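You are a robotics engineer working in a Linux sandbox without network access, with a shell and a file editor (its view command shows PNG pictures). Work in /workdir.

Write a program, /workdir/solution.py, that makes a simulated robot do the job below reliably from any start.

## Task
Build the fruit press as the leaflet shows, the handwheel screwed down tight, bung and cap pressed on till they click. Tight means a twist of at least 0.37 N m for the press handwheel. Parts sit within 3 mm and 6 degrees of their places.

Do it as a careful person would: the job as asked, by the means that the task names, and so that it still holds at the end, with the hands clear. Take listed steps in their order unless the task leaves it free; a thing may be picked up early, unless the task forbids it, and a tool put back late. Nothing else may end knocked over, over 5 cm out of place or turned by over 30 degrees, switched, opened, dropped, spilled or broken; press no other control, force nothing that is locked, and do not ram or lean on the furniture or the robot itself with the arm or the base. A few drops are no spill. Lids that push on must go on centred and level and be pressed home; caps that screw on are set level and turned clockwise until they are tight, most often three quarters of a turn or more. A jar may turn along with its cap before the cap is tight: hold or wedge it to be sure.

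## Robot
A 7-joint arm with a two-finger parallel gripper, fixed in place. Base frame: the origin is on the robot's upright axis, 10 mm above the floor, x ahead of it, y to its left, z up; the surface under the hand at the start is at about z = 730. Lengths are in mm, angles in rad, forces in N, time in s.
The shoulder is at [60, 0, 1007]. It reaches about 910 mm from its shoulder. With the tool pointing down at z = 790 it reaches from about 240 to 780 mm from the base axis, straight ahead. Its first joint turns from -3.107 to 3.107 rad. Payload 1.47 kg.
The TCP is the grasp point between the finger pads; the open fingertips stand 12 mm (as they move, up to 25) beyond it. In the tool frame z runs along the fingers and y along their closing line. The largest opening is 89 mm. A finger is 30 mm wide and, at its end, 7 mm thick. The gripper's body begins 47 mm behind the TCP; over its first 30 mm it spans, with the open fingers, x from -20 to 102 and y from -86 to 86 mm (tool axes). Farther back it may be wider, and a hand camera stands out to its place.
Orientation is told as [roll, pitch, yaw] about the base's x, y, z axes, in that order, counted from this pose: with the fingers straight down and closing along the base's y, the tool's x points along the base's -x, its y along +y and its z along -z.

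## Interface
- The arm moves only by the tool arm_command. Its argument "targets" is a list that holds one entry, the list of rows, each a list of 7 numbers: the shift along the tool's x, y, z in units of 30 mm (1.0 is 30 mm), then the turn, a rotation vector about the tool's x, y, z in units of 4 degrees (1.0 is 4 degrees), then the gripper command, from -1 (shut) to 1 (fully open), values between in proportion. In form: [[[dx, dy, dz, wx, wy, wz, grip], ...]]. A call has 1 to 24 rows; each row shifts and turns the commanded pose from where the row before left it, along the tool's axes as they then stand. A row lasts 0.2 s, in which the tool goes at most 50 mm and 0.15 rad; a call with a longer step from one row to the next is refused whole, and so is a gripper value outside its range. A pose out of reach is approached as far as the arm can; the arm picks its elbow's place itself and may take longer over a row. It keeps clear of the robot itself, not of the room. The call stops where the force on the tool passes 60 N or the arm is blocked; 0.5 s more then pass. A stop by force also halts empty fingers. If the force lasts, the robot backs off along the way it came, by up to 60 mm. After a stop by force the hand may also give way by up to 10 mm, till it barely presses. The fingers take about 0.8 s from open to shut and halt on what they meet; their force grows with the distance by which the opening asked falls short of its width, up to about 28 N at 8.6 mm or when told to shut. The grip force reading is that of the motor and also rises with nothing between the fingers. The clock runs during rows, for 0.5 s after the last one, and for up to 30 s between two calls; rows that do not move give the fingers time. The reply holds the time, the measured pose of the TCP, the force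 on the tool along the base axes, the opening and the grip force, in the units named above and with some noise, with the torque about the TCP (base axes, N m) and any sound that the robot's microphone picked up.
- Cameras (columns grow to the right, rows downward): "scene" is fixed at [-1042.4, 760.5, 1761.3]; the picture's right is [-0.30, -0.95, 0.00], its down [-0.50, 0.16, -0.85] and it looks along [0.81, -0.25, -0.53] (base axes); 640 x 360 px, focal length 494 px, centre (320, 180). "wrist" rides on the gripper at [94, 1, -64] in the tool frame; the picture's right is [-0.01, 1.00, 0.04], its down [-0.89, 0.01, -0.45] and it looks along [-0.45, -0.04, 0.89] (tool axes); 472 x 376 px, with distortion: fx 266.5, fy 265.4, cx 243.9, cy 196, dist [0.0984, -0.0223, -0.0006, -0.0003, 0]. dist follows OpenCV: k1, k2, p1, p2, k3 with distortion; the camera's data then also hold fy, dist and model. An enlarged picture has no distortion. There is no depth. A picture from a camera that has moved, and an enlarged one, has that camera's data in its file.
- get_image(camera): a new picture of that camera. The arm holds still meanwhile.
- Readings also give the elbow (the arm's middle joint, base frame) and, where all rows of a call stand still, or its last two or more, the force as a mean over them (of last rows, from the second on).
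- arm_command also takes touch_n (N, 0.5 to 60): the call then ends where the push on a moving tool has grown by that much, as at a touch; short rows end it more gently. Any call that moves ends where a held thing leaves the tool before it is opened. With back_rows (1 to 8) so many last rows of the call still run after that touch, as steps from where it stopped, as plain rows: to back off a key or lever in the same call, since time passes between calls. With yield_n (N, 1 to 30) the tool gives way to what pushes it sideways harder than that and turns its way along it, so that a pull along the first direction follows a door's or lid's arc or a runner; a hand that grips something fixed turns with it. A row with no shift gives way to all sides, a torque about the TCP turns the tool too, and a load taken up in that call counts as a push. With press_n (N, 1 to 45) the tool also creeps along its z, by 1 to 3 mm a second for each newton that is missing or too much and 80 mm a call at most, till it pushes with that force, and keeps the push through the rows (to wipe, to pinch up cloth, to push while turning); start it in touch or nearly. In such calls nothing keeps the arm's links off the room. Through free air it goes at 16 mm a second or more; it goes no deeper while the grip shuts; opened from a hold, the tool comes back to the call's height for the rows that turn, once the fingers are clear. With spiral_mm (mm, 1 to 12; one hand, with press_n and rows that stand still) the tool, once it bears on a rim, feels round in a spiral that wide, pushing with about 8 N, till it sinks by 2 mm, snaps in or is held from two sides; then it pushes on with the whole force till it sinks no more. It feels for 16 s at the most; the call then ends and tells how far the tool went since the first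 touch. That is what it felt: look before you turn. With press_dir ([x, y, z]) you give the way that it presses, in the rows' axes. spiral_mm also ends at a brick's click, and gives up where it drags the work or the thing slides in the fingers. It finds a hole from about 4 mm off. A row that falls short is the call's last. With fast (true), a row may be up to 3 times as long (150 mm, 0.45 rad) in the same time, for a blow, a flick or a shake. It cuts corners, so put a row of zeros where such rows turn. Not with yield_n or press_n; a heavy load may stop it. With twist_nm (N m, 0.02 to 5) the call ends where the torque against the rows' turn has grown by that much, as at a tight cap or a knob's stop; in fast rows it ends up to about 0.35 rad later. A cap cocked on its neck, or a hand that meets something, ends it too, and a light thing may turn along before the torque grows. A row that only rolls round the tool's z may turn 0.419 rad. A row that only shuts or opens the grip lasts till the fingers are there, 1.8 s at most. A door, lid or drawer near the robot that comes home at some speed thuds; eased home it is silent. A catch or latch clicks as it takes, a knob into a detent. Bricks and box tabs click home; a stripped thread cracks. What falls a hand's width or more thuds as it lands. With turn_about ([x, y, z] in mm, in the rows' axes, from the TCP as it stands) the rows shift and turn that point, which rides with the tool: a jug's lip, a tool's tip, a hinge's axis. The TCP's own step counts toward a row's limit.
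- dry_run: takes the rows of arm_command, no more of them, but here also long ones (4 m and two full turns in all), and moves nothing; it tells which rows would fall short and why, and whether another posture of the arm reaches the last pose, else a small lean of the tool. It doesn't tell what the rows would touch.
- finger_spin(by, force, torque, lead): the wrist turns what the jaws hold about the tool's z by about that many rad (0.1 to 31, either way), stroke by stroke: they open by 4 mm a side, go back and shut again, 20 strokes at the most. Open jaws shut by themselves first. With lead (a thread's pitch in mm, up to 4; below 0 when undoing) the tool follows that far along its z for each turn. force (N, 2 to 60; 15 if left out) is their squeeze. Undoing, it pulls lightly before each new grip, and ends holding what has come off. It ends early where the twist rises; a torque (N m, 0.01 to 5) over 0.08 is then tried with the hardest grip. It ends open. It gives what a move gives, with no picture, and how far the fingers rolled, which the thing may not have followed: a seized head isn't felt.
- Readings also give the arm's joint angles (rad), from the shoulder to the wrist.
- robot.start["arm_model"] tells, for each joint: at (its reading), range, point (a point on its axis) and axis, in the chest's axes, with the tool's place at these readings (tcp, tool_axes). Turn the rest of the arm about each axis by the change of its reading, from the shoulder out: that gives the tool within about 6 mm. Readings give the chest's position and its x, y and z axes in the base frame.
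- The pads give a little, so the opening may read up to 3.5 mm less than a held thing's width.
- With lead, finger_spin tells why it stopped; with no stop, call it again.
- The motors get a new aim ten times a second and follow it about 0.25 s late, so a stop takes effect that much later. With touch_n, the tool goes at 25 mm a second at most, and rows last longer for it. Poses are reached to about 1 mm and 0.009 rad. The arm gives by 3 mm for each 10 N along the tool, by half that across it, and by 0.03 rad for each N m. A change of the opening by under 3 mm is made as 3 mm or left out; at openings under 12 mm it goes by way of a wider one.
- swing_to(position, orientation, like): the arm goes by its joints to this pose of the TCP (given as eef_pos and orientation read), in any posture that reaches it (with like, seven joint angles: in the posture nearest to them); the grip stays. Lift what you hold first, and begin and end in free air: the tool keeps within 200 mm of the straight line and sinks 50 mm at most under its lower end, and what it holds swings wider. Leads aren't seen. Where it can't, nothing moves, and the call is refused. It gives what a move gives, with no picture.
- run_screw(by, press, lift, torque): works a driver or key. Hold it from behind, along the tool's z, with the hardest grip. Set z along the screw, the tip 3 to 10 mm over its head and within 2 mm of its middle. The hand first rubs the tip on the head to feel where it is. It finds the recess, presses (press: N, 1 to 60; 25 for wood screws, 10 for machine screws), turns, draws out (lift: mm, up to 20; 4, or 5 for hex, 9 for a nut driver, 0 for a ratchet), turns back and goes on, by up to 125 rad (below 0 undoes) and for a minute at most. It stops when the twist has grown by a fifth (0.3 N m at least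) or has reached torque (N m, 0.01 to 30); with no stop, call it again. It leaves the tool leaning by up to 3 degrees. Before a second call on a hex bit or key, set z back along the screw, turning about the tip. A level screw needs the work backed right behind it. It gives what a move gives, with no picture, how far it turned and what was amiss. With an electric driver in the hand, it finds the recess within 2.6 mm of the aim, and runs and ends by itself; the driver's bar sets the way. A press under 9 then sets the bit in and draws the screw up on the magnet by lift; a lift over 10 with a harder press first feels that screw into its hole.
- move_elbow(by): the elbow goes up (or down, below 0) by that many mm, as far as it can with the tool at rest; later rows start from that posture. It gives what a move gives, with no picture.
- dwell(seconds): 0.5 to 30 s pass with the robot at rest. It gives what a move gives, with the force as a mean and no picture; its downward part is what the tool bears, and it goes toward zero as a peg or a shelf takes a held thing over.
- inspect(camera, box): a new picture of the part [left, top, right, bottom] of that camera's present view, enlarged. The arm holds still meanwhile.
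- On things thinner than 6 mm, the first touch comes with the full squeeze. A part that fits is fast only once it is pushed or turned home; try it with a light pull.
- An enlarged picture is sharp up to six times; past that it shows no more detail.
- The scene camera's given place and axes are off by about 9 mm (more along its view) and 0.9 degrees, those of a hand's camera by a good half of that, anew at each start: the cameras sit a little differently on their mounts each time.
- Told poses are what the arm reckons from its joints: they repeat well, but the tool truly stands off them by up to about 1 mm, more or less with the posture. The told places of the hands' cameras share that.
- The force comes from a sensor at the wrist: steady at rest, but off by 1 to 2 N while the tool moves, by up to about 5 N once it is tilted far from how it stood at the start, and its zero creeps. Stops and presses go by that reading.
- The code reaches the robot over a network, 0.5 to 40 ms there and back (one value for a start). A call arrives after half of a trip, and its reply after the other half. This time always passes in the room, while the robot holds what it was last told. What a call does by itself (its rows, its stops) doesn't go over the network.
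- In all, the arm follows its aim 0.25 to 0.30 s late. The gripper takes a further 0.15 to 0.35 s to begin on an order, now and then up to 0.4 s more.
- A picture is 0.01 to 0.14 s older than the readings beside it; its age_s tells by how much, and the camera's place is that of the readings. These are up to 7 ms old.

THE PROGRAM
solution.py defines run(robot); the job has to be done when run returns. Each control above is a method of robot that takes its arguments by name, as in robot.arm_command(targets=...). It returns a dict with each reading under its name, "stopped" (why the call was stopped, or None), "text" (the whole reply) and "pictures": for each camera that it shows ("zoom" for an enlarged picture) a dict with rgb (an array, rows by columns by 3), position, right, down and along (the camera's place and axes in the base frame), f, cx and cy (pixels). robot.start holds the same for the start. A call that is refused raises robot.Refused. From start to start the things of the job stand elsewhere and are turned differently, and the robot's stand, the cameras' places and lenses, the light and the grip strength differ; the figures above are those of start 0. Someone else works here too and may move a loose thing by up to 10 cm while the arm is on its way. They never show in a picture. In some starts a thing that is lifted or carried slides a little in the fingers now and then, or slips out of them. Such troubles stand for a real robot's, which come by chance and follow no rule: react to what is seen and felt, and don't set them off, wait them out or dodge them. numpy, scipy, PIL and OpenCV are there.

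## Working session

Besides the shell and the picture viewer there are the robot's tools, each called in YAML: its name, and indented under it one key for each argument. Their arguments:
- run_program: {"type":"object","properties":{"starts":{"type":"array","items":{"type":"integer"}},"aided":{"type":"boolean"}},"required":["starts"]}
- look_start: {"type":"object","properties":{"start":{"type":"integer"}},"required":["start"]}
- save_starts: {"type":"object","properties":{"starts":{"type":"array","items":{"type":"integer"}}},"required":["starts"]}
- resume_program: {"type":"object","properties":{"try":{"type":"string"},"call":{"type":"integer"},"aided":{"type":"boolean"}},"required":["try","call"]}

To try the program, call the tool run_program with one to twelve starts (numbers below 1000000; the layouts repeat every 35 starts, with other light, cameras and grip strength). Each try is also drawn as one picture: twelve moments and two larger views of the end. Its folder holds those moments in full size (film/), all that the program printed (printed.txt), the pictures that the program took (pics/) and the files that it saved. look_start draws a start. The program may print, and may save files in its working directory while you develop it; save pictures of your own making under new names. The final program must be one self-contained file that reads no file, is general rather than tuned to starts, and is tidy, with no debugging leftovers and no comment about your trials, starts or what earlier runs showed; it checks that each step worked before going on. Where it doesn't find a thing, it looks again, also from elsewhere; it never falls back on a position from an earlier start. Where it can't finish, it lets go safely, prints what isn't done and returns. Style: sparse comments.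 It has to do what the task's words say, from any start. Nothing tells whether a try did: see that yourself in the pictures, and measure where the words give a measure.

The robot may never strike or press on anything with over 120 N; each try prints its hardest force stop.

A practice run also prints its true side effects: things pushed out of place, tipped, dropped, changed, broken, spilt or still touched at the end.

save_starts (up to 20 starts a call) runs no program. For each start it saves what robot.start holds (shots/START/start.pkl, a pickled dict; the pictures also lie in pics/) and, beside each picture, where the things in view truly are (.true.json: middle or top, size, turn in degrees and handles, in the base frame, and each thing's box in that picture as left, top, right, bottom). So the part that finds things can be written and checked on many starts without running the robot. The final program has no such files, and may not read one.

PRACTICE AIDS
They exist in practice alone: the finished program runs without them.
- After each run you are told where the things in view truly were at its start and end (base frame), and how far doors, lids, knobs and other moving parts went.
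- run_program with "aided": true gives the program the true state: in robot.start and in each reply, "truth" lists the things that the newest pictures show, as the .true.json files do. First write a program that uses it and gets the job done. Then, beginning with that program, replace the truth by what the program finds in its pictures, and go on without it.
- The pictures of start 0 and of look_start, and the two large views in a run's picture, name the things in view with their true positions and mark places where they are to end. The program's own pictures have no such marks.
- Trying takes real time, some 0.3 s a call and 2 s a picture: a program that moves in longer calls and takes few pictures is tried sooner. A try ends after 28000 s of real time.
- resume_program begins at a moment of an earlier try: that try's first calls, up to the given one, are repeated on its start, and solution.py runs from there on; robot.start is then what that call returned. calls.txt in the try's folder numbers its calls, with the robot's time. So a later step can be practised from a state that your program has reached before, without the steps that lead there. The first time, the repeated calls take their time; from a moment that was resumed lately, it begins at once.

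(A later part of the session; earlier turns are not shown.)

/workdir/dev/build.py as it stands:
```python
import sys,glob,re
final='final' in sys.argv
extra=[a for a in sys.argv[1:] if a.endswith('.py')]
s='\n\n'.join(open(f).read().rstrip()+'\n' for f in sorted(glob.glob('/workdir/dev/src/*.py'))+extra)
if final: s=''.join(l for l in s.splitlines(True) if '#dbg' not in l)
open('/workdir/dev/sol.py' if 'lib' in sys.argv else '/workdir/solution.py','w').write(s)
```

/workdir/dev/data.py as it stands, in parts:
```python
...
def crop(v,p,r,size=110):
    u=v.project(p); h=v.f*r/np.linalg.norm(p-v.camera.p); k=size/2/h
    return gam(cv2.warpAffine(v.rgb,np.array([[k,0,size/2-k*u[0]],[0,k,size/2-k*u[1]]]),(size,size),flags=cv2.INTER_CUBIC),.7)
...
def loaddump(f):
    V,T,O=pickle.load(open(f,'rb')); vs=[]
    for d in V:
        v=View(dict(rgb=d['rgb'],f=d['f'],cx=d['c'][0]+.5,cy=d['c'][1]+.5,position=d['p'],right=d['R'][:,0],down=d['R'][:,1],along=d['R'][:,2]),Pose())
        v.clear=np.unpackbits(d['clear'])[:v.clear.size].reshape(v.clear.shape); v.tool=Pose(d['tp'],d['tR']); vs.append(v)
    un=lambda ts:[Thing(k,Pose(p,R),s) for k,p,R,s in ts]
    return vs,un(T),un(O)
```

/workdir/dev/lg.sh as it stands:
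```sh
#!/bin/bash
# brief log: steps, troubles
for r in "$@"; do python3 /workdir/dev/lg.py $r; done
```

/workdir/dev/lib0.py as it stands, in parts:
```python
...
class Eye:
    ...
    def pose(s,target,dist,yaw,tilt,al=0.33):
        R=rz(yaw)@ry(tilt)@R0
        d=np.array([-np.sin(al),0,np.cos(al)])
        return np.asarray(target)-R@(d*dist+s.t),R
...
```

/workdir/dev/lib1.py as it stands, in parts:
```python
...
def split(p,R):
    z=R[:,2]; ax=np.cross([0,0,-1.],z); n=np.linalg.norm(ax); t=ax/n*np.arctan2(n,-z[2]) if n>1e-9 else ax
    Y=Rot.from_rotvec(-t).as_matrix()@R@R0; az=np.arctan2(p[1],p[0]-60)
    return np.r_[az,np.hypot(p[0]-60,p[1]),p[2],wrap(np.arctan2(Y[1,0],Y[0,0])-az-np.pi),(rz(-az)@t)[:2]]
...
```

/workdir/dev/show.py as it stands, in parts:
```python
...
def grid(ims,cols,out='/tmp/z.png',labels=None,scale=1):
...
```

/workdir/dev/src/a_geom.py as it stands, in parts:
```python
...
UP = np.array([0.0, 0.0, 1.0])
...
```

run_program:
  starts: [5,10,11,12,14,18,19,20,21,22]

```text
start 5: the program ran to its end; ended at 205 s after 156 calls; force stops 0; side effects: none; picture: runs/050_start5/film.png
truly, at the start (base frame, mm): oak stave middle [279.0, 557.0, 794.0], turned -170.0 degrees; oak stave middle [286.0, 516.0, 794.0], turned -171.0 degrees; oak stave middle [293.0, 475.0, 794.0], turned -172.0 degrees; oak stave middle [300.0, 434.0, 794.0], turned -170.0 degrees; oak stave middle [307.0, 393.0, 794.0], turned -170.0 degrees; oak stave middle [342.0, 567.0, 794.0], turned -170.0 degrees; oak stave middle [349.0, 526.0, 794.0], turned -170.0 degrees; oak stave middle [356.0, 485.0, 794.0], turned 9.0 degrees; oak stave middle [363.0, 444.0, 794.0], turned -170.0 degrees; oak stave middle [370.0, 403.0,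 794.0], turned -170.0 degrees; basket hoop middle [344.0, -68.0, 753.0], turned -1.0 degrees; drain grid middle [391.0, -255.0, 751.0], turned 84.0 degrees; pressing plate middle [510.0, 2.0, 773.0], turned 151.0 degrees; pressing block middle [659.0, -11.0, 753.0], turned -136.0 degrees; pressing block middle [461.0, 346.0, 753.0], turned -118.0 degrees; thrust ring middle [298.0, 105.0, 747.0], turned 167.0 degrees
truly, at the end (base frame, mm): oak stave middle [279.0, 557.0, 794.0], turned -170.0 degrees; oak stave middle [286.0, 516.0, 794.0], turned -171.0 degrees; oak stave middle [293.0, 475.0, 794.0], turned -172.0 degrees; oak stave middle [300.0, 434.0, 794.0], turned -170.0 degrees; oak stave middle [308.0, 392.0, 794.0], turned -169.0 degrees; oak stave middle [342.0, 567.0, 794.0], turned -170.0 degrees; oak stave middle [349.0, 526.0, 794.0], turned -170.0 degrees; oak stave middle [356.0, 485.0, 794.0], turned 9.0 degrees; oak stave middle [363.0, 444.0, 794.0], turned -170.0 degrees; oak stave middle [448.0, 151.0, 821.0], turned 124.0 degrees; basket hoop middle [344.0, -68.0, 753.0], turned -1.0 degrees; drain grid middle [495.0, 182.0, 785.0], turned -34.0 degrees; pressing plate middle [510.0, 2.0, 773.0], turned 151.0 degrees; pressing block middle [659.0, -11.0, 753.0], turned -136.0 degrees; pressing block middle [461.0, 346.0, 753.0], turned -118.0 degrees; thrust ring middle [298.0, 105.0, 747.0], turned 167.0 degrees

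start 10: the program ran to its end; ended at 393 s after 320 calls; force stops 0; side effects: none; picture: runs/050_start10/film.png
truly, at the start (base frame, mm): oak stave middle [510.0, 448.0, 796.0], turned -178.0 degrees; oak stave middle [511.0, 408.0, 796.0], turned 3.0 degrees; oak stave middle [513.0, 368.0, 796.0], turned -178.0 degrees; oak stave middle [515.0, 328.0, 796.0], turned -178.0 degrees; oak stave middle [516.0, 289.0, 796.0], turned -178.0 degrees; oak stave middle [571.0, 451.0, 796.0], turned -178.0 degrees; oak stave middle [572.0, 411.0, 796.0], turned -178.0 degrees; oak stave middle [574.0, 371.0, 796.0], turned -178.0 degrees; oak stave middle [576.0, 331.0, 796.0], turned 5.0 degrees; oak stave middle [577.0, 291.0, 796.0], turned -178.0 degrees; basket hoop middle [554.0, -42.0, 757.0], turned 175.0 degrees; drain grid middle [555.0, -220.0, 755.0], turned -89.0 degrees; pressing plate middle [764.0, -83.0, 776.0], turned -108.0 degrees; pressing block middle [716.0, -253.0, 757.0], turned 179.0 degrees; pressing block middle [742.0, -341.0, 757.0], turned -128.0 degrees; thrust ring middle [443.0, 100.0, 751.0], turned -105.0 degrees
truly, at the end (base frame, mm): oak stave middle [510.0, 448.0, 796.0], turned -178.0 degrees; oak stave middle [511.0, 408.0, 796.0], turned 3.0 degrees; oak stave middle [524.0, 317.0, 771.0], turned 82.0 degrees; oak stave middle [703.0, 110.0, 822.0], turned -127.0 degrees; oak stave middle [642.0, 91.0, 822.0], turned 163.0 degrees; oak stave middle [571.0, 451.0, 796.0], turned -178.0 degrees; oak stave middle [572.0, 411.0, 796.0], turned -178.0 degrees; oak stave middle [714.0, 142.0, 822.0], turned -90.0 degrees; oak stave middle [675.0, 91.0, 822.0], turned 17.0 degrees; oak stave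 middle [615.0, 111.0, 822.0], turned 125.0 degrees; basket hoop middle [566.0, -21.0, 757.0], turned 175.0 degrees; drain grid middle [660.0, 143.0, 787.0], turned -33.0 degrees; pressing plate middle [764.0, -83.0, 776.0], turned -108.0 degrees; pressing block middle [721.0, -196.0, 757.0], turned 170.0 degrees; pressing block middle [742.0, -341.0, 757.0], turned -128.0 degrees; thrust ring middle [485.0, 120.0, 751.0], turned -33.0 degrees

start 11: the program ran to its end; ended at 440 s after 337 calls; force stops 0; side effects: none; picture: runs/050_start11/film.png
truly, at the start (base frame, mm): oak stave middle [538.0, -46.0, 796.0], turned 119.0 degrees; oak stave middle [503.0, -66.0, 796.0], turned 119.0 degrees; oak stave middle [469.0, -85.0, 796.0], turned 119.0 degrees; oak stave middle [435.0, -104.0, 796.0], turned 119.0 degrees; oak stave middle [401.0, -124.0, 796.0], turned 119.0 degrees; oak stave middle [567.0, -99.0, 796.0], turned 119.0 degrees; oak stave middle [533.0, -118.0, 796.0], turned 119.0 degrees; oak stave middle [499.0, -137.0, 796.0], turned 119.0 degrees; oak stave middle [464.0, -157.0, 796.0], turned 119.0 degrees; oak stave middle [430.0, -176.0, 796.0], turned 119.0 degrees; basket hoop middle [27.0, -413.0, 758.0], turned -60.0 degrees; drain grid middle [-10.0, -537.0, 756.0], turned 22.0 degrees; pressing plate middle [229.0, -608.0, 776.0], turned -71.0 degrees; pressing block middle [309.0, -523.0, 758.0], turned -146.0 degrees; pressing block middle [83.0, -582.0, 758.0], turned -38.0 degrees; thrust ring middle [185.0, -247.0, 752.0], turned 143.0 degrees
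truly, at the end (base frame, mm): oak stave middle [538.0, -46.0, 796.0], turned 119.0 degrees; oak stave middle [503.0, -66.0, 796.0], turned 119.0 degrees; oak stave middle [469.0, -85.0, 796.0], turned 119.0 degrees; oak stave middle [307.0, -346.0, 822.0], turned 111.0 degrees; oak stave middle [306.0, -313.0, 822.0], turned -106.0 degrees; oak stave middle [567.0, -99.0, 796.0], turned 119.0 degrees; oak stave middle [533.0, -118.0, 796.0], turned 119.0 degrees; oak stave middle [395.0, -197.0, 753.0], turned -141.0 degrees; oak stave middle [324.0, -286.0, 822.0], turned -142.0 degrees; oak stave middle [354.0, -274.0, 822.0], turned -178.0 degrees; basket hoop middle [124.0, -418.0, 758.0], turned -54.0 degrees; drain grid middle [357.0, -328.0, 788.0], turned -98.0 degrees; pressing plate middle [262.0, -540.0, 787.0], turned -71.0 degrees; pressing block middle [313.0, -521.0, 758.0], turned -145.0 degrees; pressing block middle [83.0, -582.0, 758.0], turned -38.0 degrees; thrust ring middle [216.0, -267.0, 752.0], turned 139.0 degrees

start 12: the program ran to its end; ended at 415 s after 334 calls; force stops 0; side effects: none; picture: runs/050_start12/film.png
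truly, at the start (base frame, mm): oak stave middle [46.0, 666.0, 781.0], turned -130.0 degrees; oak stave middle [76.0, 640.0, 781.0], turned -130.0 degrees; oak stave middle [107.0, 614.0, 781.0], turned -130.0 degrees; oak stave middle [138.0, 588.0, 781.0], turned -130.0 degrees; oak stave middle [168.0, 561.0, 781.0], turned -130.0 degrees; oak stave middle [86.0, 712.0, 781.0], turned -130.0 degrees; oak stave middle [116.0, 686.0, 781.0], turned -130.0 degrees; oak stave middle [147.0, 660.0, 781.0], turned -130.0 degrees; oak stave middle [177.0, 634.0, 781.0], turned -130.0 degrees; oak stave middle [208.0, 608.0, 781.0], turned -130.0 degrees; basket hoop middle [499.0, 336.0, 742.0], turned 39.0 degrees; drain grid middle [711.0, 271.0, 740.0], turned -12.0 degrees; pressing plate middle [626.0, 442.0, 761.0], turned 126.0 degrees; pressing block middle [304.0, 666.0, 742.0], turned 56.0 degrees; pressing block middle [715.0, 106.0, 742.0], turned 27.0 degrees; thrust ring middle [439.0, 262.0, 736.0], turned 162.0 degrees
truly, at the end (base frame, mm):

start 14: the program ran to its end; ended at 399 s after 306 calls; force stops 0; side effects: none; picture: runs/050_start14/film.png
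truly, at the start (base frame, mm): oak stave middle [30.0, 528.0, 784.0], turned -121.0 degrees; oak stave middle [65.0, 507.0, 784.0], turned -121.0 degrees; oak stave middle [99.0, 486.0, 784.0], turned -121.0 degrees; oak stave middle [134.0, 464.0, 784.0], turned -121.0 degrees; oak stave middle [168.0, 443.0, 784.0], turned -121.0 degrees; oak stave middle [62.0, 580.0, 784.0], turned -121.0 degrees; oak stave middle [97.0, 559.0, 784.0], turned -121.0 degrees; oak stave middle [131.0, 538.0, 784.0], turned -121.0 degrees; oak stave middle [166.0, 517.0, 784.0], turned -121.0 degrees; oak stave middle [200.0, 496.0, 784.0], turned -121.0 degrees; basket hoop middle [476.0, 75.0, 745.0], turned 65.0 degrees; drain grid middle [778.0, 56.0, 743.0], turned -103.0 degrees; pressing plate middle [593.0, 194.0, 764.0], turned 148.0 degrees; pressing block middle [685.0, 119.0, 745.0], turned 43.0 degrees; pressing block middle [569.0, -8.0, 745.0], turned -26.0 degrees; thrust ring middle [367.0, 143.0, 739.0], turned -85.0 degrees
truly, at the end (base frame, mm): oak stave middle [30.0, 528.0, 784.0], turned -122.0 degrees; oak stave middle [64.0, 507.0, 784.0], turned -122.0 degrees; oak stave middle [99.0, 486.0, 784.0], turned -122.0 degrees; oak stave middle [438.0, 354.0, 811.0], turned -112.0 degrees; oak stave middle [383.0, 321.0, 811.0], turned 176.0 degrees; oak stave middle [62.0, 581.0, 784.0], turned -122.0 degrees; oak stave middle [97.0, 559.0, 784.0], turned -122.0 degrees; oak stave middle [259.0, 465.0, 740.0], turned -124.0 degrees; oak stave middle [415.0, 328.0, 811.0], turned -148.0 degrees; oak stave middle [351.0, 333.0, 811.0], turned 139.0 degrees; basket hoop middle [451.0, 187.0, 745.0], turned 35.0 degrees; drain grid middle [387.0, 375.0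, 776.0], turned 82.0 degrees; pressing plate middle [593.0, 194.0, 764.0], turned 148.0 degrees; pressing block middle [684.0, 157.0, 745.0], turned 38.0 degrees; thrust ring middle [367.0, 143.0, 739.0], turned -85.0 degrees; press handwheel middle [575.0, 361.0, 744.0], turned 106.0 degrees

start 18: the program ran to its end; ended at 411 s after 312 calls; force stops 0; side effects: none; picture: runs/050_start18/film.png
truly, at the start (base frame, mm): oak stave middle [318.0, 517.0, 786.0], turned 171.0 degrees; oak stave middle [311.0, 477.0, 786.0], turned 171.0 degrees; oak stave middle [305.0, 438.0, 786.0], turned 171.0 degrees; oak stave middle [298.0, 398.0, 786.0], turned 169.0 degrees; oak stave middle [292.0, 359.0, 786.0], turned 171.0 degrees; oak stave middle [378.0, 507.0, 786.0], turned 171.0 degrees; oak stave middle [372.0, 468.0, 786.0], turned 171.0 degrees; oak stave middle [365.0, 428.0, 786.0], turned 171.0 degrees; oak stave middle [358.0, 388.0, 786.0], turned 171.0 degrees; oak stave middle [352.0, 349.0, 786.0], turned 171.0 degrees; basket hoop middle [465.0, -142.0, 747.0], turned -173.0 degrees; drain grid middle [530.0, -317.0, 745.0], turned 108.0 degrees; pressing plate middle [630.0, -106.0, 766.0], turned 161.0 degrees; pressing block middle [399.0, -397.0, 747.0], turned -70.0 degrees; pressing block middle [357.0, -314.0, 747.0], turned -90.0 degrees; thrust ring middle [417.0, 304.0, 741.0], turned -13.0 degrees
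truly, at the end (base frame, mm): oak stave middle [318.0, 517.0, 786.0], turned 171.0 degrees; oak stave middle [311.0, 477.0, 786.0], turned 171.0 degrees; oak stave middle [305.0, 438.0, 786.0], turned 171.0 degrees; oak stave middle [548.0, 119.0, 812.0], turned -143.0 degrees; oak stave middle [484.0, 118.0, 812.0], turned 145.0 degrees; oak stave middle [378.0, 507.0, 786.0], turned 171.0 degrees; oak stave middle [524.0, 306.0, 742.0], turned -179.0 degrees; oak stave middle [516.0, 108.0, 812.0], turned -177.0 degrees; oak stave middle [463.0, 145.0, 812.0], turned -70.0 degrees; oak stave middle [463.0, 178.0, 812.0], turned -107.0 degrees; basket hoop middle [465.0, -142.0, 747.0], turned -173.0 degrees; drain grid middle [515.0, 162.0, 777.0], turned 6.0 degrees; pressing plate middle [630.0, -106.0, 766.0], turned 161.0 degrees; pressing block middle [399.0, -397.0, 747.0], turned -70.0 degrees; pressing block middle [411.0, -266.0, 747.0], turned -84.0 degrees; thrust ring middle [417.0, 304.0, 741.0], turned -13.0 degrees

start 19: the program ran to its end; ended at 373 s after 305 calls; force stops 0; side effects: press block was dropped, not set down; picture: runs/050_start19/film.png
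truly, at the start (base frame, mm): oak stave middle [157.0, 507.0, 789.0], turned -132.0 degrees; oak stave middle [189.0, 478.0, 789.0], turned -132.0 degrees; oak stave middle [221.0, 450.0, 789.0], turned -132.0 degrees; oak stave middle [253.0, 421.0, 789.0], turned -132.0 degrees; oak stave middle [285.0, 393.0, 789.0], turned -128.0 degrees; oak stave middle [200.0, 555.0, 789.0], turned -132.0 degrees; oak stave middle [232.0, 527.0, 789.0], turned -132.0 degrees; oak stave middle [264.0, 498.0, 789.0], turned -132.0 degrees; oak stave middle [296.0, 470.0, 789.0], turned -132.0 degrees; oak stave middle [328.0, 442.0, 789.0], turned -132.0 degrees; basket hoop middle [501.0, 16.0, 748.0], turned 16.0 degrees; drain grid middle [846.0, 168.0, 745.0], turned -45.0 degrees; pressing plate middle [692.0, 139.0, 768.0], turned -136.0 degrees; pressing block middle [658.0, -71.0, 747.0], turned -77.0 degrees; pressing block middle [609.0, -132.0, 747.0], turned -90.0 degrees; thrust ring middle [526.0, 189.0, 741.0], turned 142.0 degrees
truly, at the end (base frame, mm):

start 20: the program ran to its end; ended at 311 s after 242 calls; force stops 0; side effects: none; picture: runs/050_start20/film.png
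truly, at the start (base frame, mm): oak stave middle [146.0, 725.0, 797.0], turned -150.0 degrees; oak stave middle [166.0, 690.0, 797.0], turned -150.0 degrees; oak stave middle [186.0, 656.0, 797.0], turned -150.0 degrees; oak stave middle [206.0, 622.0, 797.0], turned -150.0 degrees; oak stave middle [226.0, 587.0, 797.0], turned -150.0 degrees; oak stave middle [198.0, 755.0, 797.0], turned -150.0 degrees; oak stave middle [218.0, 721.0, 797.0], turned -150.0 degrees; oak stave middle [238.0, 687.0, 797.0], turned -150.0 degrees; oak stave middle [258.0, 652.0, 797.0], turned -150.0 degrees; oak stave middle [278.0, 618.0, 797.0], turned -150.0 degrees; basket hoop middle [433.0, 154.0, 758.0], turned 22.0 degrees; drain grid middle [535.0, 11.0, 756.0], turned -13.0 degrees; pressing plate middle [596.0, 294.0, 777.0], turned -8.0 degrees; pressing block middle [597.0, -77.0, 758.0], turned -61.0 degrees; pressing block middle [769.0, 362.0, 758.0], turned -123.0 degrees; thrust ring middle [466.0, 292.0, 752.0], turned 55.0 degrees
truly, at the end (base frame, mm):

start 21: the program ran to its end; ended at 394 s after 300 calls; force stops 0; side effects: none; picture: runs/050_start21/film.png
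truly, at the start (base frame, mm): oak stave middle [378.0, 468.0, 787.0], turned -178.0 degrees; oak stave middle [379.0, 428.0, 787.0], turned -178.0 degrees; oak stave middle [380.0, 389.0, 787.0], turned -178.0 degrees; oak stave middle [381.0, 349.0, 787.0], turned -178.0 degrees; oak stave middle [383.0, 309.0, 787.0], turned -178.0 degrees; oak stave middle [438.0, 469.0, 787.0], turned -178.0 degrees; oak stave middle [439.0, 430.0, 787.0], turned -178.0 degrees; oak stave middle [441.0, 390.0, 787.0], turned 5.0 degrees; oak stave middle [442.0, 351.0, 787.0], turned -178.0 degrees; oak stave middle [443.0, 311.0, 787.0], turned 3.0 degrees; basket hoop middle [493.0, -123.0, 748.0], turned -92.0 degrees; drain grid middle [698.0, -236.0, 746.0], turned -100.0 degrees; pressing plate middle [631.0, -49.0, 767.0], turned 2.0 degrees; pressing block middle [374.0, 583.0, 748.0], turned -130.0 degrees; pressing block middle [817.0, 67.0, 748.0], turned -140.0 degrees; thrust ring middle [413.0, 71.0, 742.0], turned -47.0 degrees
truly, at the end (base frame, mm): oak stave middle [378.0, 468.0, 787.0], turned -178.0 degrees; oak stave middle [379.0, 428.0, 787.0], turned -178.0 degrees; oak stave middle [380.0, 389.0, 787.0], turned -178.0 degrees; oak stave middle [381.0, 349.0, 787.0], turned -178.0 degrees; oak stave middle [489.0, 125.0, 813.0], turned 138.0 degrees; oak stave middle [438.0, 470.0, 787.0], turned -178.0 degrees; oak stave middle [439.0, 430.0, 787.0], turned -178.0 degrees; oak stave middle [441.0, 390.0, 787.0], turned 5.0 degrees; oak stave middle [504.0, 168.0, 789.0], turned -173.0 degrees; oak stave middle [472.0, 152.0, 813.0], turned 102.0 degrees; basket hoop middle [493.0, -123.0, 748.0], turned -92.0 degrees; drain grid middle [524.0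, 164.0, 778.0], turned -33.0 degrees; pressing plate middle [631.0, -48.0, 767.0], turned 2.0 degrees; pressing block middle [817.0, 67.0, 748.0], turned -140.0 degrees; thrust ring middle [413.0, 71.0, 742.0], turned -47.0 degrees; press handwheel middle [580.0, -92.0, 754.0], turned 172.0 degrees

start 22: the program ran to its end; ended at 350 s after 267 calls; force stops 0; side effects: none; picture: runs/050_start22/film.png
truly, at the start (base frame, mm): oak stave middle [492.0, 551.0, 794.0], turned 165.0 degrees; oak stave middle [481.0, 510.0, 794.0], turned 165.0 degrees; oak stave middle [470.0, 470.0, 794.0], turned 165.0 degrees; oak stave middle [459.0, 430.0, 794.0], turned 165.0 degrees; oak stave middle [449.0, 390.0, 794.0], turned 165.0 degrees; oak stave middle [553.0, 534.0, 794.0], turned 165.0 degrees; oak stave middle [542.0, 494.0, 794.0], turned 165.0 degrees; oak stave middle [531.0, 454.0, 794.0], turned 165.0 degrees; oak stave middle [521.0, 414.0, 794.0], turned 165.0 degrees; oak stave middle [510.0, 373.0, 794.0], turned 165.0 degrees; basket hoop middle [524.0, -138.0, 754.0], turned -66.0 degrees; drain grid middle [721.0, -209.0, 751.0], turned 56.0 degrees; pressing plate middle [652.0, -66.0, 773.0], turned -107.0 degrees; pressing block middle [508.0, -364.0, 753.0], turned -108.0 degrees; pressing block middle [630.0, 420.0, 753.0], turned -35.0 degrees; thrust ring middle [487.0, 315.0, 747.0], turned -106.0 degrees
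truly, at the end (base frame, mm): oak stave middle [529.0, 174.0, 807.0], turned 166.0 degrees; oak stave middle [554.0, 100.0, 822.0], turned 149.0 degrees; oak stave middle [532.0, 127.0, 822.0], turned 112.0 degrees; basket hoop middle [524.0, -138.0, 754.0], turned -66.0 degrees; drain grid middle [584.0, 148.0, 785.0], turned -2.0 degrees; pressing plate middle [652.0, -66.0, 773.0], turned -107.0 degrees; pressing block middle [544.0, -303.0, 753.0], turned -77.0 degrees; pressing block middle [630.0, 420.0, 753.0], turned -35.0 degrees; press handwheel middle [512.0, -259.0, 752.0], turned -166.0 degrees; spindle cap middle [573.0, 66.0, 788.0], turned -156.0 degrees; drain bung middle [763.0, -22.0, 754.0], turned -73.0 degrees; fruit press pan middle [576.0, 145.0, 837.0], turned -68.0 degrees
```

```bash
cd /workdir && python3 dev/build.py; dev/lg.sh runs/050_start* | grep -v "^ *$" | tr -s ' ' | tr -d '\n' | sed 's/==/\n==/g' | cut -c1-420; cd dev; cat > t1.py <<'E'
from data import *
ims=[];L=[]
for f in sorted(glob.glob('/workdir/runs/050*/d*drop*.pkl')):
    if 'stave' in f or 'start11' in f and 'plate' in f or 'cap' in f or 'start19' in f and 'block' in f:
        V,T,O=loaddump(f); ims.append(crop(V[len(V)//2],T[0].pose.p+20*UP,125,200)); L.append(f.split('/')[-2][9:]+' '+T[0].kind+' %d'%len(V))
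grid(ims,6,labels=L)
E
python3 t1.py
```

```text
== 050_start10  DROP stave 5 [617.7 283.5 126. ] DROP thrust ring 6 [579.4 127.2 146.2] DROP block 2 [ 723.4 -197.5 47.6] DROP hoop 3 [576.1 -16.3 93.6]
== 050_start11 :low6.9 :low7.2 :low7.1  stave: the stave does not go down :low3.4 :low3.4 :low3.6  DROP stave 6 [ 423.3 -277.6 129.9] DROP hoop 6 [ 186.1 -407.1 109.6] DROP thrust ring 7 [ 228.1 -269.5 64.6] DROP pressing plate 5 [ 289.6 -512.6 104.6]
== 050_start12 :low3.5 :low3.5 :low3.6 :2probes  DROP stave 4 [211.2 597.3 98.9] DROP block 6 [347.7 587.2 141.3] DROP pressing plate 6 [502.1 485.9 159.9] DROP thrust ring 2 [436.6 314.2 66.9]
== 050_start14 hold 0.62 foot [ 4. -0.9 0.7] turn [-0.2 3.6 -0.1] s 1.007  DROP stave 7 [308.8 477.4 127.3] DROP hoop 5 [466.3 201.6 105.2] DROP block 5 [623.5 200.3 79.8] DROP handwheel 5 [529.7 367.4 104.8]
== 050_start18 :low3.1 :low3.1 :low2.9 :low3.1 :low3.1 :low3.1  DROP stave 9 [519.7 271.4 139.1] DROP cap 3 [543.1 279.5 71.5] trouble the fingers met something beside the handwheel DROP block 5 [ 448. -214.9 69.5]
== 050_start19  DROP stave 4 [364.7 444.3 109.9] DROP thrust ring 2 [520. 212.3 68.5] heard thud 315.3 DROP block 9 [592.9 169.5 128.4] DROP cap 3 [531.1 461.4 82.8]
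== 050_start20  DROP stave 8 [330.3 519.8 206.2] DROP block 14 [544.6 297.3 131.1] DROP handwheel 4 [616.6 199.8 64.8] DROP cap 7 [300.9 411.1 128. ]
== 050_start21  look_for handwheel ['0.09'] [ 577. -258.6 748.2] [ 0.6 -0.2 8.4] look_for bung ['0.13', '0.05'] [487. -16.7 749.3] [0.2 0.7 9.5] DROP stave 9 [504.9 200.2 207. ] heard thud 279.6 DROP cap 13 [561.2 31.1 155.2] DROP block 8 [461.8 443.8 116. ] DROP handwheel 8 [594.3 -33.5 114. ]
== 050_start22  DROP stave 9 [561.4 199.9 166.2] DROP thrust ring 6 [534.7 249.4 115.4] DROP cap 8 [572.3 75.4 143.5] DROP block 6 [ 564.9 -258.9 58.6]
== 050_start5  STOPPED 159.7 stopped in row 3: the held thing left the tool; the commanded pose is now the measured one [297.3 389.8 877.4] ['lin stave: it slipped out of the fingers look_for stave ['0.04', '0.08', '0.06'] [254.2 486. 758.2] [-53.5 94.4 13.5] stave: the hand cannot get at the stave stave: the hand cannot get at the stave stave: the hand cannot get at the stave stave: the hand cannot get at the stave 
```

View /tmp/z.png

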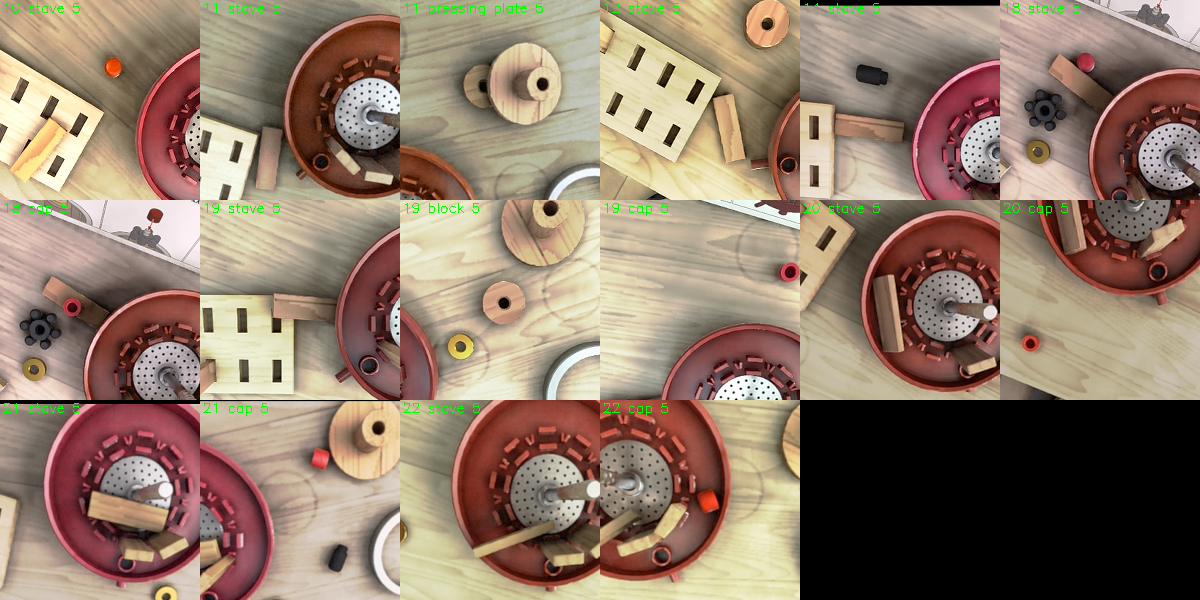

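```bash
cd /workdir; wc -l dev/src/*; ls runs | tail -30
```

```text
  165 dev/src/a_geom.py
  122 dev/src/b_arm.py
  163 dev/src/c_view.py
  195 dev/src/d_solids.py
  130 dev/src/e_find.py
  102 dev/src/f_bench.py
  145 dev/src/g_mover.py
  256 dev/src/h_handler.py
  412 dev/src/i_steps.py
   16 dev/src/z_dbg.py
 1706 total
046_start13
047_start13
048_start1
048_start16
048_start24
048_start4
048_start6
048_start9
049_start0
049_start15
049_start2
049_start24
049_start27
049_start29
049_start3
049_start33
049_start34
049_start5
049_start7
049_start8
050_start10
050_start11
050_start12
050_start14
050_start18
050_start19
050_start20
050_start21
050_start22
050_start5
```

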